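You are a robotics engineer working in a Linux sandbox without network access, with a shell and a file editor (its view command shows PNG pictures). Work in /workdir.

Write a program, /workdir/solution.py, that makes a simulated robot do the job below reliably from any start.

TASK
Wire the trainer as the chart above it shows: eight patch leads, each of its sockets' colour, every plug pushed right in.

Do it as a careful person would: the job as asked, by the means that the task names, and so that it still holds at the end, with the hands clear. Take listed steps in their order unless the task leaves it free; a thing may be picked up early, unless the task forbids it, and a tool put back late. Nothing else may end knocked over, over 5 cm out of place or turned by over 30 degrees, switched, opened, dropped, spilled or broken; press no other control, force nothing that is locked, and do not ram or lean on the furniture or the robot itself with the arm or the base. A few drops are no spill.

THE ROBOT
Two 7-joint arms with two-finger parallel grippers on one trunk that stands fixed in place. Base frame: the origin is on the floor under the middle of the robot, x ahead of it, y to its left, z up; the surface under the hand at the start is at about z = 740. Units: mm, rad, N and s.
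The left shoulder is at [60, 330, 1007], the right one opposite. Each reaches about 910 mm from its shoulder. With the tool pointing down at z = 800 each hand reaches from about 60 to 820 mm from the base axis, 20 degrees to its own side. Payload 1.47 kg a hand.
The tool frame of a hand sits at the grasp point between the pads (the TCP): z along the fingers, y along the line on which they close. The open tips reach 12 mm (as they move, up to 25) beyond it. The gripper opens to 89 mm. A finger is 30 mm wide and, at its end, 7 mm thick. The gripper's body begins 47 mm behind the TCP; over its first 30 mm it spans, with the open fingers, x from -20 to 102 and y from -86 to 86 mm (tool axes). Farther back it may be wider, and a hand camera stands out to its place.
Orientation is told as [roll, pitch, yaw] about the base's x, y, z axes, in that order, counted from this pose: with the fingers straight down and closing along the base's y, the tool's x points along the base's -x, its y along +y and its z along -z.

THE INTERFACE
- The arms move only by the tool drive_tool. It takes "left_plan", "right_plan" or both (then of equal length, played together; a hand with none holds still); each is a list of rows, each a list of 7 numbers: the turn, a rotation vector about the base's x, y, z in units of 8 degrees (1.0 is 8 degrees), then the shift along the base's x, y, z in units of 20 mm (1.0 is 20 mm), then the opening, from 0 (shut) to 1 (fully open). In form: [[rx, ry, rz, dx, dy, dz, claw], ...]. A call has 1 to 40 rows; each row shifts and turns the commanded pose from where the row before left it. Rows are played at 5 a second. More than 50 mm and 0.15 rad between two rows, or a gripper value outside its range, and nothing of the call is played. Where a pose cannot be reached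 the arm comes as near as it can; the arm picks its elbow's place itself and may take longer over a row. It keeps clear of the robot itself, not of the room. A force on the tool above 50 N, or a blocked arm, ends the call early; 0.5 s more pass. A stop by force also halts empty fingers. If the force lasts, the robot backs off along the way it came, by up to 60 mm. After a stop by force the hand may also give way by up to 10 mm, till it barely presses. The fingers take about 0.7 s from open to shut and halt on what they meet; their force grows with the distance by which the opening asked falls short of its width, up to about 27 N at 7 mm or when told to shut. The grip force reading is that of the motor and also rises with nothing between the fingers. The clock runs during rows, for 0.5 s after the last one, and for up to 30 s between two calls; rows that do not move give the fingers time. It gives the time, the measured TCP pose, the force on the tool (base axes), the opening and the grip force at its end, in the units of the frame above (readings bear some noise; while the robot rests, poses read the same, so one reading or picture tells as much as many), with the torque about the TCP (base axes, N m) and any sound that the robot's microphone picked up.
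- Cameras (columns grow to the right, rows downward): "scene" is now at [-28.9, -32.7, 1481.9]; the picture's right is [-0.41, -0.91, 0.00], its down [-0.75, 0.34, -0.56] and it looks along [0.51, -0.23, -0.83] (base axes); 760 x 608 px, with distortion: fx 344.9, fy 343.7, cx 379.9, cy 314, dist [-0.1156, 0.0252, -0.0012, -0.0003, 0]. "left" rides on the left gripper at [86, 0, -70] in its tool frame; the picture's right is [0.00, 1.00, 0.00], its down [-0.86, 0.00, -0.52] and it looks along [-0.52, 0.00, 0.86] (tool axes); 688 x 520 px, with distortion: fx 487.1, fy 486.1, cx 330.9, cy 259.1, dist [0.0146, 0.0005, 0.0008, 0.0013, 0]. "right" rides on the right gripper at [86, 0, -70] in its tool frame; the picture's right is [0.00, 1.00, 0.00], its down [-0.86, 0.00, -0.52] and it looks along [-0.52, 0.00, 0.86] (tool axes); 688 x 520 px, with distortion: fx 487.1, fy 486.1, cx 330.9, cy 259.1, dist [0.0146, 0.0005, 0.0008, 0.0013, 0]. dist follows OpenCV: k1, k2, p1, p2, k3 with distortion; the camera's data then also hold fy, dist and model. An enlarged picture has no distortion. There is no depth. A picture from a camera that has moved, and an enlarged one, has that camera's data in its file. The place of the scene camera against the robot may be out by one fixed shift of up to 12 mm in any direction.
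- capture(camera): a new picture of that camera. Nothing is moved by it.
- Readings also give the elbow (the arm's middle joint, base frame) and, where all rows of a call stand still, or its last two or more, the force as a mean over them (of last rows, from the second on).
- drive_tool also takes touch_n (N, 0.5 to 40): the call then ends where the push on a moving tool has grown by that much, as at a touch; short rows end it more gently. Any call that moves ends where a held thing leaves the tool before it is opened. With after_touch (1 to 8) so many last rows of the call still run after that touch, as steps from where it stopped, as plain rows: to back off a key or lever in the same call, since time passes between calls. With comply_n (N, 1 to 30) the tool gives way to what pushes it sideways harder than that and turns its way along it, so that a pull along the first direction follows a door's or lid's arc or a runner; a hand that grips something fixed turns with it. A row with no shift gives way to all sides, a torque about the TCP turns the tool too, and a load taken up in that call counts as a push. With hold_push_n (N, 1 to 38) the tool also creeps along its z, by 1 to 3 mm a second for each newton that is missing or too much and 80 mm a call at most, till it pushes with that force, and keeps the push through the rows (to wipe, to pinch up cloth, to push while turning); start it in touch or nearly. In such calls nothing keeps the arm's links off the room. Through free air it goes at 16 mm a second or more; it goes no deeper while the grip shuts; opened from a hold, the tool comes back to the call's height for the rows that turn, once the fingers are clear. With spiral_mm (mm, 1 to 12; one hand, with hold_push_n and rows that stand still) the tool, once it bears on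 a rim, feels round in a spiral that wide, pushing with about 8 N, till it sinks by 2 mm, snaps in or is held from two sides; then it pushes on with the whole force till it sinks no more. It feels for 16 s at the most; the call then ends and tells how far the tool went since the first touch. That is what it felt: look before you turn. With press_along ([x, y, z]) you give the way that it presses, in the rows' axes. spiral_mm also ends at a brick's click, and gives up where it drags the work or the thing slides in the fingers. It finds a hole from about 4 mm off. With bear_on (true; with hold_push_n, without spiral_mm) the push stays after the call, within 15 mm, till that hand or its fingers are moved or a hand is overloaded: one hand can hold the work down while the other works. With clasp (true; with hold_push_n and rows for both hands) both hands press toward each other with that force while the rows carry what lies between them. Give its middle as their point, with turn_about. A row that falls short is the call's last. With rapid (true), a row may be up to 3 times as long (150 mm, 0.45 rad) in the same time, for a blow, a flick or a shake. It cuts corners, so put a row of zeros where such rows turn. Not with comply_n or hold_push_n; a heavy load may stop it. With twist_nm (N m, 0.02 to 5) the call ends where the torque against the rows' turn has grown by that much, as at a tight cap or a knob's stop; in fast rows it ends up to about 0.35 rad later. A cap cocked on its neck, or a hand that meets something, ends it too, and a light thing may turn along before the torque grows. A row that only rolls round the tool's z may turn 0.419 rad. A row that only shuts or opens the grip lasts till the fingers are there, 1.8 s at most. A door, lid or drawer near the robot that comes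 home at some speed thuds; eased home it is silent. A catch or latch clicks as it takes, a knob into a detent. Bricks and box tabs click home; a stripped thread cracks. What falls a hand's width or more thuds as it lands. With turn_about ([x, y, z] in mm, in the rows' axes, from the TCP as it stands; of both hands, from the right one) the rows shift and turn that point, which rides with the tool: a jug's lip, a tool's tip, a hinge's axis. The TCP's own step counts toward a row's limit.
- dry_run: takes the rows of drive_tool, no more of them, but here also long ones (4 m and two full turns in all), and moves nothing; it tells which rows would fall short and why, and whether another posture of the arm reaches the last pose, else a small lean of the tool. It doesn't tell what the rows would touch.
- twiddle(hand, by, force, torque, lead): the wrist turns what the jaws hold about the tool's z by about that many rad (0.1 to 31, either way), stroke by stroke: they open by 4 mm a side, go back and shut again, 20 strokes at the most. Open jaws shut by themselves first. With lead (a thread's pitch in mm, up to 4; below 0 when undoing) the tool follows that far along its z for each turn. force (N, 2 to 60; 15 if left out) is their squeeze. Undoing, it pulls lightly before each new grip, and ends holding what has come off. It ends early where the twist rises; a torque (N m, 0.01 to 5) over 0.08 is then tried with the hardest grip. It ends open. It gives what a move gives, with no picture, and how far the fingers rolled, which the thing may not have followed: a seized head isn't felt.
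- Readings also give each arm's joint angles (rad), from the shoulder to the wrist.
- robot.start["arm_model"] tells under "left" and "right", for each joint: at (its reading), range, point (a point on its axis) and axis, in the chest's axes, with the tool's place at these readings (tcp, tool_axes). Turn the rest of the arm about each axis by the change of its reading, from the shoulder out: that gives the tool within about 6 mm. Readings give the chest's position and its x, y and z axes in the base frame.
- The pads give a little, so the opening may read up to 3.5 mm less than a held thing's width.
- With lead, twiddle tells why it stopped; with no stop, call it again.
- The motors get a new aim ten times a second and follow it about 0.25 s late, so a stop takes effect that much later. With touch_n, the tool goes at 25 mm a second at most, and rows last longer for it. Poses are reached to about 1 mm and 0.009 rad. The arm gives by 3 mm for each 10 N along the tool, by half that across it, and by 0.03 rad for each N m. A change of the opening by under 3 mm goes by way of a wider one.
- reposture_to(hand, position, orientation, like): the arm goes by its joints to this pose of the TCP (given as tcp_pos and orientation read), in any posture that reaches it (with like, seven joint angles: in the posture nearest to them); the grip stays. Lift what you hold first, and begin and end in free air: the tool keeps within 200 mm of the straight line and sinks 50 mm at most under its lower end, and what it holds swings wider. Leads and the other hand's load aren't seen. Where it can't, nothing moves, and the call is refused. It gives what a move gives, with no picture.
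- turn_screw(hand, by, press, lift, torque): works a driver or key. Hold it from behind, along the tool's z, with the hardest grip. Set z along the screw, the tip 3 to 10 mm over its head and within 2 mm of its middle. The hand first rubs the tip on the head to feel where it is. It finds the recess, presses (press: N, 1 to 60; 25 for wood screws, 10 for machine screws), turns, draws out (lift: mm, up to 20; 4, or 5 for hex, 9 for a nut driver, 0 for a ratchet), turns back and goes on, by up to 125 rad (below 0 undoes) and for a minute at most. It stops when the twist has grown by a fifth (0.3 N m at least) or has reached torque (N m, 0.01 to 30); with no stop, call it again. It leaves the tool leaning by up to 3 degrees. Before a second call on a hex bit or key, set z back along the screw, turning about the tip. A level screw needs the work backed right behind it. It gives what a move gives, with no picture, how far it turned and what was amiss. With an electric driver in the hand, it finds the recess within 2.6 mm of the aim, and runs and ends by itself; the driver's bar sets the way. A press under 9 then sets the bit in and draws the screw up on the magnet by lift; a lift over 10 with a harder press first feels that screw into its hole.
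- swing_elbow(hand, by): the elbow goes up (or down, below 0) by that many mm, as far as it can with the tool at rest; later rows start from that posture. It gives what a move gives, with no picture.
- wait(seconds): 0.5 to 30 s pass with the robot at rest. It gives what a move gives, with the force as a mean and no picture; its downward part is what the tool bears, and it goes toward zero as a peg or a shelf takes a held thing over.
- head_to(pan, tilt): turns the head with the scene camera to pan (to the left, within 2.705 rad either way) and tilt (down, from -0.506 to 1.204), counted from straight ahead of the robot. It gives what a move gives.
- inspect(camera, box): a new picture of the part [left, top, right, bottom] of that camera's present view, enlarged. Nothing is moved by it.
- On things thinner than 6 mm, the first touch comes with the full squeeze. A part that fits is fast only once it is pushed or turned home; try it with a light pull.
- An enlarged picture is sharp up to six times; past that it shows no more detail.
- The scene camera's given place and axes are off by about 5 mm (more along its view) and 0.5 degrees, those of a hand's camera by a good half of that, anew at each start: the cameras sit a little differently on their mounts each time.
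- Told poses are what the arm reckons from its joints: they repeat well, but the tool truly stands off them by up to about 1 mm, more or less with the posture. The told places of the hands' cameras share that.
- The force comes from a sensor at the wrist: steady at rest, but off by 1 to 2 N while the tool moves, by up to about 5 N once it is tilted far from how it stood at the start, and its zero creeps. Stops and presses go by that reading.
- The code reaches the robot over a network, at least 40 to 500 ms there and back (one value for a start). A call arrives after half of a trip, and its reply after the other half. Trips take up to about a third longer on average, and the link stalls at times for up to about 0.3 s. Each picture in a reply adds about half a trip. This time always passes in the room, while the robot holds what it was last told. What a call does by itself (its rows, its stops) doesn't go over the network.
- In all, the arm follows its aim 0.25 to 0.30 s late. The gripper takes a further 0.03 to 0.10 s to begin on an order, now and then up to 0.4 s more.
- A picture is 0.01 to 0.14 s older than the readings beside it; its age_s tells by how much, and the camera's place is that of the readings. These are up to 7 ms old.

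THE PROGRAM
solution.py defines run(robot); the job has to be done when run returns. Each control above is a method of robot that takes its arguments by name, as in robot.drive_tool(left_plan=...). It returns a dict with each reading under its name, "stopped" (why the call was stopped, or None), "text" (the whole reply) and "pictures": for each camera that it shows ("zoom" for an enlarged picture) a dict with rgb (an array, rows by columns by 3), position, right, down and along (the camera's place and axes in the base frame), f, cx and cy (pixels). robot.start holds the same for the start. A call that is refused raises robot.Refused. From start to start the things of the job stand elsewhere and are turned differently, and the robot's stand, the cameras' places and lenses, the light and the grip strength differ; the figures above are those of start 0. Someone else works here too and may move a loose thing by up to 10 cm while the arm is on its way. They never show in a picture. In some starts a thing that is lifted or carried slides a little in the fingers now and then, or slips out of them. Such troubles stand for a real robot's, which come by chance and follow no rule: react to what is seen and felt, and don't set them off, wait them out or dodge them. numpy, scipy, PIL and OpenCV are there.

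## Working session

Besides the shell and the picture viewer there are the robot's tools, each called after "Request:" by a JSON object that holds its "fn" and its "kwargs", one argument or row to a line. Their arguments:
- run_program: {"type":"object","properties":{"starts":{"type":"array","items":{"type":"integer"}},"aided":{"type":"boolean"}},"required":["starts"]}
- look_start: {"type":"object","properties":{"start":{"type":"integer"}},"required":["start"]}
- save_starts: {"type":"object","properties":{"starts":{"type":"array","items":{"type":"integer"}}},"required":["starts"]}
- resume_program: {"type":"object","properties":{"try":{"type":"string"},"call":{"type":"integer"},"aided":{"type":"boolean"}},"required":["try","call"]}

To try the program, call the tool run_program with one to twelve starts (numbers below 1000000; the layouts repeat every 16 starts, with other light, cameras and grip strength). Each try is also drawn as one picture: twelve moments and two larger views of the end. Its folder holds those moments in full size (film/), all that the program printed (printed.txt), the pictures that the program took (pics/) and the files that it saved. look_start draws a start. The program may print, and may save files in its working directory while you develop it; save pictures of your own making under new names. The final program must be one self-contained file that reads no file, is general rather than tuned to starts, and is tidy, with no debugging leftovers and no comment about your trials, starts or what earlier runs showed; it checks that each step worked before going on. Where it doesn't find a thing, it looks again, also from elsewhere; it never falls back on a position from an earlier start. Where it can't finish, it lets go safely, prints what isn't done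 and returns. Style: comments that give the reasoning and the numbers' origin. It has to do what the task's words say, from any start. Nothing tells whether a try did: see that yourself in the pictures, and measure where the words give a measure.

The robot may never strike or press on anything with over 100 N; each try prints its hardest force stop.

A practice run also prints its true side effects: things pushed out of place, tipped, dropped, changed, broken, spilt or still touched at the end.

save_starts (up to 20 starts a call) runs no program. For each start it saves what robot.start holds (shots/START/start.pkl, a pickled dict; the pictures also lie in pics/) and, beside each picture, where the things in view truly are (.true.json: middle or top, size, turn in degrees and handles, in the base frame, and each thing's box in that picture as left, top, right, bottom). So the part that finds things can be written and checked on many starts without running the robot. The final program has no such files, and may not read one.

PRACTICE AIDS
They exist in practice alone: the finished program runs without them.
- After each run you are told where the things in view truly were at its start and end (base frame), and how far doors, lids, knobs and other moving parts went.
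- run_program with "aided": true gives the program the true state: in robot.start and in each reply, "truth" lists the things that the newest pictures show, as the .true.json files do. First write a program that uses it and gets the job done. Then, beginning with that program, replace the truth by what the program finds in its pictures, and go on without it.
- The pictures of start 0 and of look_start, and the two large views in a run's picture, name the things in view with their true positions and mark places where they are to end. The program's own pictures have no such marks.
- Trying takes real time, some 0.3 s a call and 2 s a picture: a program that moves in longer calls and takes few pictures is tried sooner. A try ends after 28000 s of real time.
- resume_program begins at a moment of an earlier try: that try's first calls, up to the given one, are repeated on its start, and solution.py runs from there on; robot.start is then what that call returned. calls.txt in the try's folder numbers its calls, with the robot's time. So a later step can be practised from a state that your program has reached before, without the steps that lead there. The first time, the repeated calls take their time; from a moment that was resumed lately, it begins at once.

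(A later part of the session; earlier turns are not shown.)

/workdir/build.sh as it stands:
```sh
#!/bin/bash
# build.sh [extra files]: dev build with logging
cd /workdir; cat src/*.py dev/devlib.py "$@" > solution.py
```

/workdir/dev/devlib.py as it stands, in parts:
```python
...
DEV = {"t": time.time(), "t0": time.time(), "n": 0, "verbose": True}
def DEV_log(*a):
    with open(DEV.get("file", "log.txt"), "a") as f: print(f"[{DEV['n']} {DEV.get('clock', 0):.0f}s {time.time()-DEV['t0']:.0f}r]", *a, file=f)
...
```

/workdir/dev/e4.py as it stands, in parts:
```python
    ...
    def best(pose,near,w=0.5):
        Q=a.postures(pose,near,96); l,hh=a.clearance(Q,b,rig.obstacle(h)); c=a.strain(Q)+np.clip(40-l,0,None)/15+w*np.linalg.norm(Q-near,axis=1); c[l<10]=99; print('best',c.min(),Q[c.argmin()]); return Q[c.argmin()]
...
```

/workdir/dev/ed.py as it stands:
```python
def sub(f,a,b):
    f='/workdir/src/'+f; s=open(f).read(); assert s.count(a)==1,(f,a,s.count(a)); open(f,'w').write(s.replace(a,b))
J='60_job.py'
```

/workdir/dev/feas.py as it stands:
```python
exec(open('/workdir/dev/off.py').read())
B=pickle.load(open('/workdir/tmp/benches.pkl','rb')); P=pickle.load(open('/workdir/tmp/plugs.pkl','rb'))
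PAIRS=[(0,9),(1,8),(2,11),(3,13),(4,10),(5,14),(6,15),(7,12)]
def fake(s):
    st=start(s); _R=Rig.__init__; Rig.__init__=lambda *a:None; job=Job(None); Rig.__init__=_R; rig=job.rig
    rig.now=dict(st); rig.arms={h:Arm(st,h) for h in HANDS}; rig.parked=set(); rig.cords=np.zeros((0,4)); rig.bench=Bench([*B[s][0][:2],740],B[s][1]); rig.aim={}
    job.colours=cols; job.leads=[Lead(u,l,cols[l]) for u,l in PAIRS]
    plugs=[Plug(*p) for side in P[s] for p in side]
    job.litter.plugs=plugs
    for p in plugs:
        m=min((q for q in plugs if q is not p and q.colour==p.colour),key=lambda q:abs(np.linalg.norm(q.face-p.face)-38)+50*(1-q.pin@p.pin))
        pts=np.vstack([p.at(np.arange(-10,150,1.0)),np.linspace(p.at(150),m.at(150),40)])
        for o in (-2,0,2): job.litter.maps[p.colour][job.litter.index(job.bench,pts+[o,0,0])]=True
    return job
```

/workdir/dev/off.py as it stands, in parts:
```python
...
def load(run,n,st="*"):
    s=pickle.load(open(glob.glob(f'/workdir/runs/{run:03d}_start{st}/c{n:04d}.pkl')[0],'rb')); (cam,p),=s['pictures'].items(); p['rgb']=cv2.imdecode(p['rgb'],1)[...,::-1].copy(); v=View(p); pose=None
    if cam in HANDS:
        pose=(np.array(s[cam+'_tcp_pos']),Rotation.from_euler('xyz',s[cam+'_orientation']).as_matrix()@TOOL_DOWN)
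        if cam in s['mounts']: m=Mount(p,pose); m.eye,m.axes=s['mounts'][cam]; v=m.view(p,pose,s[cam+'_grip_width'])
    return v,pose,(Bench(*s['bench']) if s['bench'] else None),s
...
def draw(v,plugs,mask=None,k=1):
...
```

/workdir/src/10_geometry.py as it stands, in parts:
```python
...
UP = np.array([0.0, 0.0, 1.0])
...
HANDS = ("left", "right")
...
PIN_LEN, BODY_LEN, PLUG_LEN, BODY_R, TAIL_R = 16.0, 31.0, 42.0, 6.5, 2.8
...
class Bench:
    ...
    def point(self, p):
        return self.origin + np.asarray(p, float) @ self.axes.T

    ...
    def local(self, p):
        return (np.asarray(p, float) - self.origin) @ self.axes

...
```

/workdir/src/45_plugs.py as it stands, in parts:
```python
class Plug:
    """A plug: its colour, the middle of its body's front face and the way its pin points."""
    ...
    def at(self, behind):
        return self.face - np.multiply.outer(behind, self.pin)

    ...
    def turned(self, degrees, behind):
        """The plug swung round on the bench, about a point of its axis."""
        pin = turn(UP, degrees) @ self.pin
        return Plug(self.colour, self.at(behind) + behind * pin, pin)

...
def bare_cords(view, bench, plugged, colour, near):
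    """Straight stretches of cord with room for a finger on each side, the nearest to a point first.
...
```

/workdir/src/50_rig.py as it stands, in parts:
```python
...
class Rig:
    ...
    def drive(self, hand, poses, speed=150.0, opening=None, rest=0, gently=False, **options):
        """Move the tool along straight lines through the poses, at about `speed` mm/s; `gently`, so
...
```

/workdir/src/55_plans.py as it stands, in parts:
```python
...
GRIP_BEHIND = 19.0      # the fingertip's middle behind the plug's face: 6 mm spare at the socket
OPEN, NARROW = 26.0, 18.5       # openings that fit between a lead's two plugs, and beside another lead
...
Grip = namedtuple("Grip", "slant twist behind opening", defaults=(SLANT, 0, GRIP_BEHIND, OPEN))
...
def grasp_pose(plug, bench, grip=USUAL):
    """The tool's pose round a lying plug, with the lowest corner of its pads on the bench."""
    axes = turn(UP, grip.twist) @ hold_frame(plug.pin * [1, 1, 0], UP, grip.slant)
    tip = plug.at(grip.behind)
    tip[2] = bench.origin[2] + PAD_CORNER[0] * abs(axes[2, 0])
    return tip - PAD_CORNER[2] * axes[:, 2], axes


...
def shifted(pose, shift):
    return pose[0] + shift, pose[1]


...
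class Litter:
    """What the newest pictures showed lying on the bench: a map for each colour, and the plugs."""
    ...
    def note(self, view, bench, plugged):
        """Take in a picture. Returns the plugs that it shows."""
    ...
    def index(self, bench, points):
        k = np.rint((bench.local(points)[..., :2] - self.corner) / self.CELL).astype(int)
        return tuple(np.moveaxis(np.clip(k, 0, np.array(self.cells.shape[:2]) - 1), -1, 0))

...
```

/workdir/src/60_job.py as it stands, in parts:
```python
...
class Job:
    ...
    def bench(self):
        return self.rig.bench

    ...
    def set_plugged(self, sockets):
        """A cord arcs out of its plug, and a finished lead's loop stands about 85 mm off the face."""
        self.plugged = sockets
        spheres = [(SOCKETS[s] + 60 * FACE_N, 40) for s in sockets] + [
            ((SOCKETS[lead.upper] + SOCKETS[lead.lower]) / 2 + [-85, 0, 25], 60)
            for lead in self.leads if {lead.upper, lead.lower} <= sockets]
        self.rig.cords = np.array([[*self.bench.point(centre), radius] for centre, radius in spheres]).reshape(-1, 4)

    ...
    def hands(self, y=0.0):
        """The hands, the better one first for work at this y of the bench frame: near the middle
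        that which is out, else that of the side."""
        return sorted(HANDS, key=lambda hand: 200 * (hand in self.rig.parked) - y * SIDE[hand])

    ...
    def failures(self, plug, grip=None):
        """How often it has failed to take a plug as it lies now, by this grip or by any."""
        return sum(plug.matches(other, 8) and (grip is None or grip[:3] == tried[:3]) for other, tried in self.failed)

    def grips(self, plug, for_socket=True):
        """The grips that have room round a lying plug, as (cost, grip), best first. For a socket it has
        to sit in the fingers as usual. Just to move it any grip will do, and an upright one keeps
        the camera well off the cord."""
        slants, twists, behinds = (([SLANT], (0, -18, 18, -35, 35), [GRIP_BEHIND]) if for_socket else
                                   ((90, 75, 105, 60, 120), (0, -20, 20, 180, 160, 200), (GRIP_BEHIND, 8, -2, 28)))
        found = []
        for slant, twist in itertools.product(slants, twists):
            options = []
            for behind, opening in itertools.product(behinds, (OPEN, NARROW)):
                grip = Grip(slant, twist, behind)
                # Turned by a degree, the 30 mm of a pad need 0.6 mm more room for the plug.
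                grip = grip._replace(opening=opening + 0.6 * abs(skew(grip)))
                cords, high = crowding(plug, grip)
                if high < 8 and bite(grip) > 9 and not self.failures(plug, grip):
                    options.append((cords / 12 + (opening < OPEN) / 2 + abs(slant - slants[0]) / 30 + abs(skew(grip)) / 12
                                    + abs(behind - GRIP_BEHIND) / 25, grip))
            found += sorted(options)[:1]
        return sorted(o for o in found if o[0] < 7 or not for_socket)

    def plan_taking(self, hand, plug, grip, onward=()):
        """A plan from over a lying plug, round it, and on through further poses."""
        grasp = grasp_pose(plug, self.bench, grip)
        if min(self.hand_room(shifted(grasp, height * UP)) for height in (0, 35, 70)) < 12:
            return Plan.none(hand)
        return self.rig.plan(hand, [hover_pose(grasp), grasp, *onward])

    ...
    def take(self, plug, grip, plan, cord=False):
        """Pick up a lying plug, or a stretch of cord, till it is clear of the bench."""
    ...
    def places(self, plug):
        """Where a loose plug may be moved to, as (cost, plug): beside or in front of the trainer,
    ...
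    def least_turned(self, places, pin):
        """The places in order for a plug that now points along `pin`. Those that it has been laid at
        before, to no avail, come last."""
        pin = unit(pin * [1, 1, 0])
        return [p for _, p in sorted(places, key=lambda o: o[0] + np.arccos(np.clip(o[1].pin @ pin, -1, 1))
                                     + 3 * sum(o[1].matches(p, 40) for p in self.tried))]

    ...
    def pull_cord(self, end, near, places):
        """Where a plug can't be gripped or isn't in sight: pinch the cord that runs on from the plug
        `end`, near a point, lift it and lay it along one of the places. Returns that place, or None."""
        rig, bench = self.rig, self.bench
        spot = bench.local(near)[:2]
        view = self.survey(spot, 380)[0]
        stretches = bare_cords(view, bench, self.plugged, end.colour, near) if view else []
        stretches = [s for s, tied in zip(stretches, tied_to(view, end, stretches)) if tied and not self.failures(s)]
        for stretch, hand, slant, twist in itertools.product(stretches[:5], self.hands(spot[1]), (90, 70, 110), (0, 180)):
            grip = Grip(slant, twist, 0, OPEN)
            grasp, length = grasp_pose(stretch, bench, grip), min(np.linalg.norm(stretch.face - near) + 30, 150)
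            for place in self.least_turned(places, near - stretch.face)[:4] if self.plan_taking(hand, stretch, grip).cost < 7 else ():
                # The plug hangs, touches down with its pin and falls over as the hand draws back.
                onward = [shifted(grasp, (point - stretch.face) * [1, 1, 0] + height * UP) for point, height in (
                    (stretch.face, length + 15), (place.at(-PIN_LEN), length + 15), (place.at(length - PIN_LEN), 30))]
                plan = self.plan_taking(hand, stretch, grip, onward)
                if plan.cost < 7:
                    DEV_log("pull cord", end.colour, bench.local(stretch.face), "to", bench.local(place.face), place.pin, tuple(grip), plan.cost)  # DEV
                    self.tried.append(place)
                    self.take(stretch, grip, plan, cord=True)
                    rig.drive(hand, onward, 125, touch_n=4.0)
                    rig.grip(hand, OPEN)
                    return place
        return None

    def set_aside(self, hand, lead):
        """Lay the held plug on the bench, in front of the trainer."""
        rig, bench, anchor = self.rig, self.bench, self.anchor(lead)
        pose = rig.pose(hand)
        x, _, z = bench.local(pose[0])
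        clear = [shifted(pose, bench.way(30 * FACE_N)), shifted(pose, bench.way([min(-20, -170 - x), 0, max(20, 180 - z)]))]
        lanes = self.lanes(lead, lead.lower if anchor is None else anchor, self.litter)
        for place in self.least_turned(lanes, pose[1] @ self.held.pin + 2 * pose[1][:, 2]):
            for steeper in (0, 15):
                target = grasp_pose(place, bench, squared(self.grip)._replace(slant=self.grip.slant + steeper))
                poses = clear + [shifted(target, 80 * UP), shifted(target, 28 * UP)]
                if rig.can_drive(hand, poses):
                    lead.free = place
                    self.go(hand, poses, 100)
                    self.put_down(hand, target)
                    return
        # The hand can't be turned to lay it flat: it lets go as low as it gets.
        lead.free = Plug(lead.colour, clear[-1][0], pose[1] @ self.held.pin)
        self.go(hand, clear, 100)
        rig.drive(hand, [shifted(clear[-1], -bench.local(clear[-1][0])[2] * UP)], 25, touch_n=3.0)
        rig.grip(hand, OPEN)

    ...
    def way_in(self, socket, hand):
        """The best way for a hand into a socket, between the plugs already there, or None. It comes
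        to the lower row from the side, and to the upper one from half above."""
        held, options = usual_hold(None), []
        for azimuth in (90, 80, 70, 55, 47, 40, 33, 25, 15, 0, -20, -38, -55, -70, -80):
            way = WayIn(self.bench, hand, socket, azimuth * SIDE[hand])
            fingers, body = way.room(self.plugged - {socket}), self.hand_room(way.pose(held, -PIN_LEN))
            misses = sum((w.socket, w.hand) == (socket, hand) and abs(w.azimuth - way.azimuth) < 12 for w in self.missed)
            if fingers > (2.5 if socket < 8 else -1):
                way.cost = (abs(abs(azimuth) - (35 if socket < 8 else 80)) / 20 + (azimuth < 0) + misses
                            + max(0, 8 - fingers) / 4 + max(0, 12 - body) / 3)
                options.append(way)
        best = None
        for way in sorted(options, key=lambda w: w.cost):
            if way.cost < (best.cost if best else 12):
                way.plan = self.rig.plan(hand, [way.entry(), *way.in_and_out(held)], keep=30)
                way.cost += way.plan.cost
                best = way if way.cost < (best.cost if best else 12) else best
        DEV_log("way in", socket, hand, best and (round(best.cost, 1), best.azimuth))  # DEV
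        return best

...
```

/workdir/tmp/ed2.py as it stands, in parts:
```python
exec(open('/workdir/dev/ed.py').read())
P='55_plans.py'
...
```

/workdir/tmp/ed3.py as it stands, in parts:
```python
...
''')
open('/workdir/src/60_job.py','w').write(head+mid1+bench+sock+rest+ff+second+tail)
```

```bash
cd /workdir && python - <<'EOF'
exec(open('/workdir/dev/ed.py').read())
sub(J,'''/ 20 + (azimuth < 0) + misses''','''/ 20 + 3 * (azimuth < 0) + misses''')
EOF
cat > tmp/t5.py <<'EOF'
exec(open('/workdir/dev/feas.py').read())
DEV['file']='/dev/null'
for s in range(16):
    job=fake(s); b=job.bench; job.take=job.go=job.put_down=job.carry=lambda *a,**k:None
    job.set_plugged(set(range(16))-{0,1,8})
    for p in [p for p in job.litter.plugs if b.local(p.face)[0]>40]:
        ok=[(h[0],g.slant,g.twist,g.behind,round(float(c),1)) for h in job.hands(b.local(p.face)[1])[:1] for _,g in job.grips(p,False) for c in [job.plan_taking(h,p,g).cost] if c<7]
        print(s,p.colour,b.local(p.face)[:2].round(),p.pin[:2].round(1),len(ok),ok[:3])
EOF
OMP_NUM_THREADS=1 timeout 570 python tmp/t5.py
```

```text
0 blue [145. 182.] [-0.6 -0.8] 0 []
0 blue [114. 204.] [-0.6 -0.8] 0 []
0 green [  54. -286.] [0.3 1. ] 19 [('r', 90, 0, 19.0, 0.0), ('r', 75, 0, 19.0, 0.0), ('r', 105, 0, 19.0, 0.8)]
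1 blue [101. 241.] [-0.6 -0.8] 1 [('l', 75, 20, 19.0, 0.6)]
1 blue [ 71. 264.] [-0.6 -0.8] 13 [('l', 90, 0, 19.0, 0.5), ('l', 90, 180, 19.0, 0.5), ('l', 75, 0, 19.0, 0.4)]
1 green [  93. -252.] [0.5 0.9] 12 [('r', 90, 0, 19.0, 1.0), ('r', 75, 0, 19.0, 0.0), ('r', 60, 0, 19.0, 0.0)]
1 green [ 125. -272.] [0.5 0.8] 13 [('r', 90, 0, 19.0, 1.0), ('r', 75, 0, 19.0, 0.0), ('r', 60, 0, 19.0, 0.0)]
2 blue [ 76. 275.] [ 0.2 -1. ] 14 [('l', 90, 0, 19.0, 0.0), ('l', 75, 0, 19.0, 0.0), ('l', 105, 180, 19.0, 0.0)]
2 blue [113. 283.] [ 0.2 -1. ] 11 [('l', 90, 0, 19.0, 0.0), ('l', 75, 0, 19.0, 0.1), ('l', 105, 180, 19.0, 0.1)]
2 green [  87. -238.] [-0.6  0.8] 3 [('r', 75, 0, 19.0, 1.6), ('r', 75, -20, 19.0, 0.0), ('r', 60, -20, 19.0, 1.1)]
2 green [ 117. -215.] [-0.6  0.8] 0 []
3 blue [ 44. 275.] [-0.1 -1. ] 16 [('l', 90, 0, 19.0, 0.0), ('l', 90, 180, 19.0, 0.0), ('l', 75, 0, 19.0, 0.3)]
3 blue [ 81. 268.] [-0.1 -1. ] 7 [('l', 90, 0, 19.0, 0.3), ('l', 90, -20, 19.0, 0.2), ('l', 90, 20, 19.0, 0.4)]
3 green [  58. -225.] [-0.5  0.8] 3 [('r', 75, -20, 19.0, 1.4), ('r', 60, -20, 19.0, 1.4), ('r', 120, 160, 19.0, 1.5)]
3 green [  90. -205.] [-0.5  0.8] 0 []
4 blue [ 61. 269.] [-0.3 -1. ] 15 [('l', 90, 0, 19.0, 0.0), ('l', 75, 0, 19.0, 0.0), ('l', 105, 180, 19.0, 0.0)]
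4 green [  70. -281.] [-0.1  1. ] 18 [('r', 90, 0, 19.0, 0.0), ('r', 75, 0, 19.0, 0.0), ('r', 105, 0, 19.0, 1.2)]
5 blue [164. 225.] [-0.1 -1. ] 1 [('l', 60, 20, 19.0, 0.0)]
5 blue [127. 229.] [-0.1 -1. ] 4 [('l', 75, 0, 19.0, 0.3), ('l', 60, 0, 19.0, 0.6), ('l', 75, 20, 19.0, 0.2)]
5 green [ 107. -256.] [-0.6  0.8] 4 [('r', 90, -20, 19.0, 2.0), ('r', 75, -20, 19.0, 0.5), ('r', 60, -20, 19.0, 1.9)]
5 green [  75. -277.] [-0.6  0.8] 15 [('r', 90, 0, 19.0, 0.0), ('r', 90, 180, 19.0, 0.0), ('r', 75, 0, 19.0, 0.4)]
6 blue [ 72. 254.] [-0.1 -1. ] 14 [('l', 90, 0, 19.0, 0.4), ('l', 75, 0, 19.0, 0.0), ('l', 105, 180, 19.0, 0.0)]
7 blue [149. 228.] [-0.2 -1. ] 2 [('l', 75, 20, 19.0, 0.7), ('l', 60, 20, 19.0, 0.1)]
7 blue [112. 236.] [-0.2 -1. ] 5 [('l', 75, 0, 19.0, 0.1), ('l', 60, 0, 19.0, 1.2), ('l', 75, -20, 19.0, 2.0)]
7 green [ 168. -243.] [-0.4  0.9] 0 []
7 green [ 134. -259.] [-0.4  0.9] 1 [('r', 75, -20, 19.0, 1.3)]
8 blue [ 70. 298.] [ 0.5 -0.8] 19 [('l', 90, 0, 19.0, 0.0), ('l', 75, 0, 19.0, 0.0), ('l', 105, 0, 19.0, 1.9)]
8 green [  97. -252.] [-0.1  1. ] 11 [('r', 90, 0, 19.0, 1.5), ('r', 75, 0, 19.0, 0.0), ('r', 60, 0, 19.0, 0.0)]
8 green [  59. -257.] [-0.1  1. ] 14 [('r', 90, 0, 19.0, 0.0), ('r', 75, 0, 19.0, 0.0), ('r', 105, 180, 19.0, 0.0)]
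9 blue [ 73. 240.] [ 0. -1.] 11 [('l', 90, 0, 19.0, 0.9), ('l', 75, 0, 19.0, 0.0), ('l', 60, 0, 19.0, 0.0)]
9 green [  66. -285.] [-0.6  0.8] 20 [('r', 90, 0, 19.0, 0.0), ('r', 90, 180, 19.0, 0.0), ('r', 75, 0, 19.0, 0.2)]
9 green [  97. -264.] [-0.6  0.8] 6 [('r', 90, 0, 19.0, 1.4), ('r', 90, 180, 19.0, 1.4), ('r', 75, 0, 19.0, 5.1)]
10 blue [ 65. 271.] [-0.6 -0.8] 9 [('l', 90, 0, 19.0, 0.0), ('l', 90, 180, 19.0, 0.0), ('l', 90, -20, 19.0, 0.0)]
10 green [ 103. -241.] [-0.6  0.8] 0 []
10 green [  74. -265.] [-0.6  0.8] 9 [('r', 90, 0, 19.0, 1.6), ('r', 90, 180, 19.0, 1.7), ('r', 90, -20, 19.0, 1.6)]
11 blue [135. 280.] [ 0.3 -1. ] 4 [('l', 75, 20, 19.0, 0.7), ('l', 105, 200, 19.0, 0.8), ('l', 60, 20, 19.0, 0.0)]
11 blue [ 98. 271.] [ 0.2 -1. ] 9 [('l', 90, 0, 19.0, 0.9), ('l', 75, 0, 19.0, 0.4), ('l', 60, 0, 19.0, 0.4)]
11 green [  68. -251.] [0.5 0.9] 13 [('r', 90, 0, 19.0, 0.0), ('r', 75, 0, 19.0, 0.0), ('r', 60, 0, 19.0, 0.0)]
12 blue [154. 201.] [ 0.5 -0.8] 0 []
12 blue [187. 221.] [ 0.5 -0.8] 1 [('l', 60, 0, 19.0, 0.7)]
12 green [  43. -219.] [0.5 0.8] 11 [('r', 90, 0, 19.0, 0.5), ('r', 75, 0, 19.0, 0.0), ('r', 60, 0, 19.0, 0.0)]
13 blue [ 81. 273.] [ 0.1 -1. ] 12 [('l', 90, 0, 19.0, 0.0), ('l', 75, 0, 19.0, 0.0), ('l', 60, 0, 19.0, 4.5)]
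13 blue [ 44. 270.] [ 0.1 -1. ] 16 [('l', 90, 0, 19.0, 0.0), ('l', 75, 0, 19.0, 0.0), ('l', 105, 0, 19.0, 1.1)]
13 green [ 140. -261.] [-0.3  0.9] 3 [('r', 75, -20, 19.0, 1.5), ('r', 60, -20, 19.0, 0.7), ('r', 120, 160, 19.0, 0.7)]
13 green [ 175. -248.] [-0.3  0.9] 0 []
14 blue [112. 278.] [ 0.1 -1. ] 14 [('l', 90, 0, 19.0, 0.3), ('l', 75, 0, 19.0, 0.0), ('l', 60, 0, 19.0, 0.0)]
14 blue [ 74. 277.] [ 0.1 -1. ] 17 [('l', 90, 0, 19.0, 0.0), ('l', 75, 0, 19.0, 0.0), ('l', 105, 0, 19.0, 1.8)]
15 yellow [ 71. 215.] [-0. -1.] 5 [('l', 75, 0, 19.0, 0.4), ('l', 60, 0, 19.0, 3.9), ('l', 120, 180, 19.0, 3.9)]
15 blue [152. 249.] [-0.5 -0.9] 0 []
15 blue [119. 267.] [-0.5 -0.9] 0 []
15 green [ 111. -255.] [0.5 0.8] 9 [('r', 75, 0, 19.0, 0.0), ('r', 60, 0, 19.0, 0.0), ('r', 120, 180, 19.0, 0.0)]
15 green [  80. -234.] [0.5 0.8] 10 [('r', 90, 0, 19.0, 2.4), ('r', 75, 0, 19.0, 0.0), ('r', 60, 0, 19.0, 0.0)]
```

```bash
cd /workdir && grep -n "survey.* b(" runs/015_start0/log.txt | cut -c1-170 | head -5; ls runs | tr '\n' ' '; ls runs/*_start15 | head -20
```

```text
8:[13 26s 32r] survey [-80 230] r(-121,135) 0.96 c0 r(-159,131) 0.95 c0 y(-125,224) 0.93 c76 y(-38,251) 0.96 c0 y(-163,222) 0.93 c67 y(-2,240) 0.95 c0 b(149,183) 0.96 c0 
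295:[209 411s 618r] survey [-40 290] r(-158,130) 0.97 c0 r(-120,133) 0.97 c0 y(-125,223) 0.95 c74 y(-163,221) 0.96 c72 y(-38,249) 0.96 c0 y(-2,238) 0.93 c0 b(118,203) 0.9
1047:[697 1305s 1849r] survey [-60 520] b(117,204) 0.94 c0 b(152,188) 0.47 c0
002_start1 003_start1 004_start1 005_start1 006_start1 007_start1 008_start0 008_start1 008_start2 008_start3 008_start4 008_start5 008_start6 008_start7 009_start10 009_start11 009_start12 009_start13 009_start14 009_start15 009_start8 009_start9 010_start4 010_start5 010_start6 010_start9 011_start4 011_start9 012_start2 012_start4 012_start5 012_start9 013_start4 013_start5 013_start9 014_start12 014_start13 014_start14 014_start4 015_start0 015_start1 015_start12 015_start14 015_start2 015_start3 015_start5 015_start7 c0001.pkl
c0002.pkl
c0003.pkl
c0005.pkl
c0007.pkl
c0008.pkl
c0009.pkl
c0011.pkl
c0013.pkl
c0015.pkl
c0017.pkl
calls.txt
film
film.png
log.txt
pics
printed.txt
solution.py
```

```bash
cd /workdir && cat > tmp/t6.py <<'EOF'
exec(open('/workdir/dev/feas.py').read())
ims=[]
for s,r,ns in ((0,15,[697,209]),(15,9,[11,13,15,17])):
  for n in ns:
    v,pose,b0,st=load(r,n,s)
    job=fake(s); b=job.bench; job.litter=Litter()
    job.take=job.go=job.put_down=job.carry=job.rig.drive=job.rig.grip=lambda *a,**k:None
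    found=[p for p in job.litter.note(v,b,()) if p.colour=='blue']
    if not found: continue
    job.survey=lambda *a,**k:(v,found)
    st_=bare_cords(v,b,(),'blue',found[0].face)
    print(s,n,[b.local(p.face)[:2].round() for p in found],[b.local(p.face)[:2].round() for p in st_])
    ims.append(draw(v,found+st_))
    t=time.time(); print([job.pull_cord(p,p.face,job.places(p)) is not None for p in found],time.time()-t)
cv2.imwrite('/workdir/tmp/a.png',np.hstack(ims[:3]))
EOF
OMP_NUM_THREADS=1 timeout 570 python tmp/t6.py
```

```text
0 697 [array([114., 205.]), array([144., 182.])] [array([146., 245.]), array([178., 224.]), array([157., 263.]), array([189., 241.]), array([200., 258.])]
[False, False] 1.169844627380371
0 209 [array([146., 182.]), array([116., 204.])] [array([178., 221.]), array([146., 243.]), array([189., 238.]), array([157., 261.]), array([201., 255.]), array([135., 226.]), array([168., 279.]), array([213., 272.]), array([179., 297.]), array([225., 290.]), array([190., 314.]), array([234., 308.]), array([203., 330.]), array([235., 328.])]
[False, False] 2.0359981060028076
15 13 [array([152., 249.]), array([119., 268.])] [array([182., 295.]), array([148., 313.]), array([191., 313.]), array([157., 332.]), array([173., 277.]), array([201., 331.]), array([139., 295.]), array([166., 352.]), array([212., 349.]), array([175., 370.]), array([222., 368.]), array([184., 388.]), array([228., 388.]), array([197., 404.]), array([219., 407.])]
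[False, False] 0.7004034519195557
```

```bash
cd /workdir && cat > tmp/t7.py <<'EOF'
exec(open('/workdir/dev/feas.py').read())
for s,pl in ((0,((114,205,-.6,-.8,19),(114,205,-.6,-.8,28),(146,243,-.6,-.8,0),(168,279,-.6,-.8,0))),(15,((119,268,-.47,-.88,19),(148,313,-.47,-.88,0),(166,352,-.47,-.88,0))),(12,((154,201,.5,-.85,19),(187,221,.5,-.85,19))),(7,((134,-259,-.4,.9,19),)),(13,((140,-261,-.3,.9,19),))):
    job=fake(s); b=job.bench
    for x,y,dx,dy,be in pl:
        p=Plug('blue',b.point([x,y,6.5]),[dx,dy,0]); h=HANDS[y<0]
        print(s,x,y,be,[(sl,tw,round(float(c),1)) for sl in (90,75,105,60,120) for tw in (0,20,-20,35,-35,50,-50,180,160,200,145,215,130,230) for c in [job.plan_taking(h,p,Grip(sl,tw,be)).cost] if c<7])
EOF
OMP_NUM_THREADS=1 timeout 570 python tmp/t7.py
```

```text
0 114 205 19 []
0 114 205 28 [(60, 35, 0.3), (60, 50, 0.0)]
0 146 243 0 [(75, 35, 1.1), (75, 50, 0.7), (60, 35, 1.3), (60, 50, 0.0)]
0 168 279 0 [(60, 50, 0.4), (120, 230, 0.4)]
15 119 268 19 [(75, 50, 5.4), (60, 50, 2.6), (60, 130, 0.0), (120, -50, 0.0), (120, 230, 2.7)]
15 148 313 0 [(75, 145, 0.7), (75, 130, 0.2), (105, -35, 0.7), (105, -50, 0.1), (60, 130, 0.0), (120, -50, 0.0)]
15 166 352 0 [(75, 160, 5.1), (75, 145, 2.6), (75, 130, 3.2), (60, 160, 0.8), (60, 145, 0.0), (60, 130, 0.0), (120, -20, 0.8), (120, -35, 0.0), (120, -50, 0.0)]
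12 154 201 19 []
12 187 221 19 [(60, 0, 1.2)]
7 134 -259 19 [(75, -20, 1.1), (75, -35, 0.0), (75, -50, 0.0), (60, -20, 1.6), (60, -35, 0.0), (60, -50, 0.0), (120, 160, 1.6), (120, 145, 0.0), (120, 130, 0.0)]
13 140 -261 19 [(75, -20, 1.5), (75, -35, 0.0), (75, -50, 0.0), (60, -20, 0.7), (60, -35, 0.0), (60, -50, 0.0), (120, 160, 0.7), (120, 145, 0.0), (120, 130, 0.0)]
```

```bash
cd /workdir && python - <<'EOF'
exec(open('/workdir/dev/ed.py').read())
s=open('/workdir/src/60_job.py').read()
a=s[s.index('        for stretch, hand, slant, twist in itertools.product(stretches'):s.index('    def set_aside')]
sub(J,a,'''        # Upright fingers pinch best. Leaning ones do it with their corner, 12 mm from their middle.
        pinches = sorted(((k / 2 + abs(slant - 90) / 15 + abs(twist) / 25, stretch.turned(twist + flip, 0),
                           Grip(slant, 0, 12 * np.sign(slant - 90)))
                          for k, stretch in enumerate(stretches[:6]) for slant in (90, 75, 105, 60, 120)
                          for twist in (0, -25, 25, -50, 50) for flip in (0, 180) if slant != 90 or abs(twist) < 50),
                         key=lambda o: o[0])
        for hand, (_, stretch, grip) in itertools.product(self.hands(spot[1]), pinches):
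            if self.failures(stretch) or self.plan_taking(hand, stretch, grip).cost > 7:
                continue
            grasp, length = grasp_pose(stretch, bench, grip), min(np.linalg.norm(stretch.face - near) + 30, 150)
            for place in self.least_turned(places, near - stretch.face)[:6]:
                # The plug hangs, touches down with its pin and falls over as the hand draws back.
                onward = [shifted(grasp, (point - stretch.face) * [1, 1, 0] + height * UP) for point, height in (
                    (stretch.face, 60), (place.at(-PIN_LEN), length + 15), (place.at(length - PIN_LEN), 30))]
                plan = self.plan_taking(hand, stretch, grip, onward)
                if plan.cost < 7:
                    DEV_log("pull cord", end.colour, bench.local(stretch.face), "to", bench.local(place.face), place.pin, tuple(grip), plan.cost)  # DEV
                    self.tried.append(place)
                    self.take(stretch, grip, plan, cord=True)
                    rig.drive(hand, onward, 125, touch_n=4.0)
                    rig.grip(hand, OPEN)
                    return place
        return None

''')
sub(J,'''if tied and not self.failures(s)]''','''if tied]''')
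sub(J,'''(0, -20, 20, 180, 160, 200), (GRIP_BEHIND, 8, -2, 28)))''','''(0, -18, 18, -35, 35, 180, 162, 198), (GRIP_BEHIND, 8, -2, 28)))''')
EOF
OMP_NUM_THREADS=1 timeout 570 python tmp/t6.py 2>&1 | cut -c1-200
```

```text
[0 0s 1r] pull cord blue [146.  245.    1.5] to [-100.   375.     6.5] [-0.57 -0.82  0.  ] (75, 0, np.int64(-12), 26.0) 1.3941694559837308
[0 0s 8r] pull cord blue [146.  243.    1.5] to [-70.  315.    6.5] [ 0.18 -0.98  0.  ] (60, 0, np.int64(-12), 26.0) 0.460720130091827
[0 0s 11r] pull cord blue [146.  243.    1.5] to [-70.  375.    6.5] [-0.57 -0.82  0.  ] (60, 0, np.int64(-12), 26.0) 0.18226381572795722
[0 0s 13r] pull cord blue [148.  313.    1.5] to [-70.  375.    6.5] [-0.16 -0.99  0.  ] (75, 0, np.int64(-12), 26.0) 0.6412472471633769
[0 0s 13r] pull cord blue [148.  313.    1.5] to [-70.  375.    6.5] [-0.75 -0.66  0.  ] (75, 0, np.int64(-12), 26.0) 0.6438102066764034
0 697 [array([114., 205.]), array([144., 182.])] [array([146., 245.]), array([178., 224.]), array([157., 263.]), array([189., 241.]), array([200., 258.])]
[True, False] 4.019786834716797
0 209 [array([146., 182.]), array([116., 204.])] [array([178., 221.]), array([146., 243.]), array([189., 238.]), array([157., 261.]), array([201., 255.]), array([135., 226.]), array([168., 279.]), arr
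[True, True] 5.244482040405273
15 13 [array([152., 249.]), array([119., 268.])] [array([182., 295.]), array([148., 313.]), array([191., 313.]), array([157., 332.]), array([173., 277.]), array([201., 331.]), array([139., 295.]), arr
[True, True] 1.0711071491241455
```

```bash
cd /workdir && ./build.sh && python dev/undef.py && cp -r src src_v4
```

```text
unused ['__init__']
```

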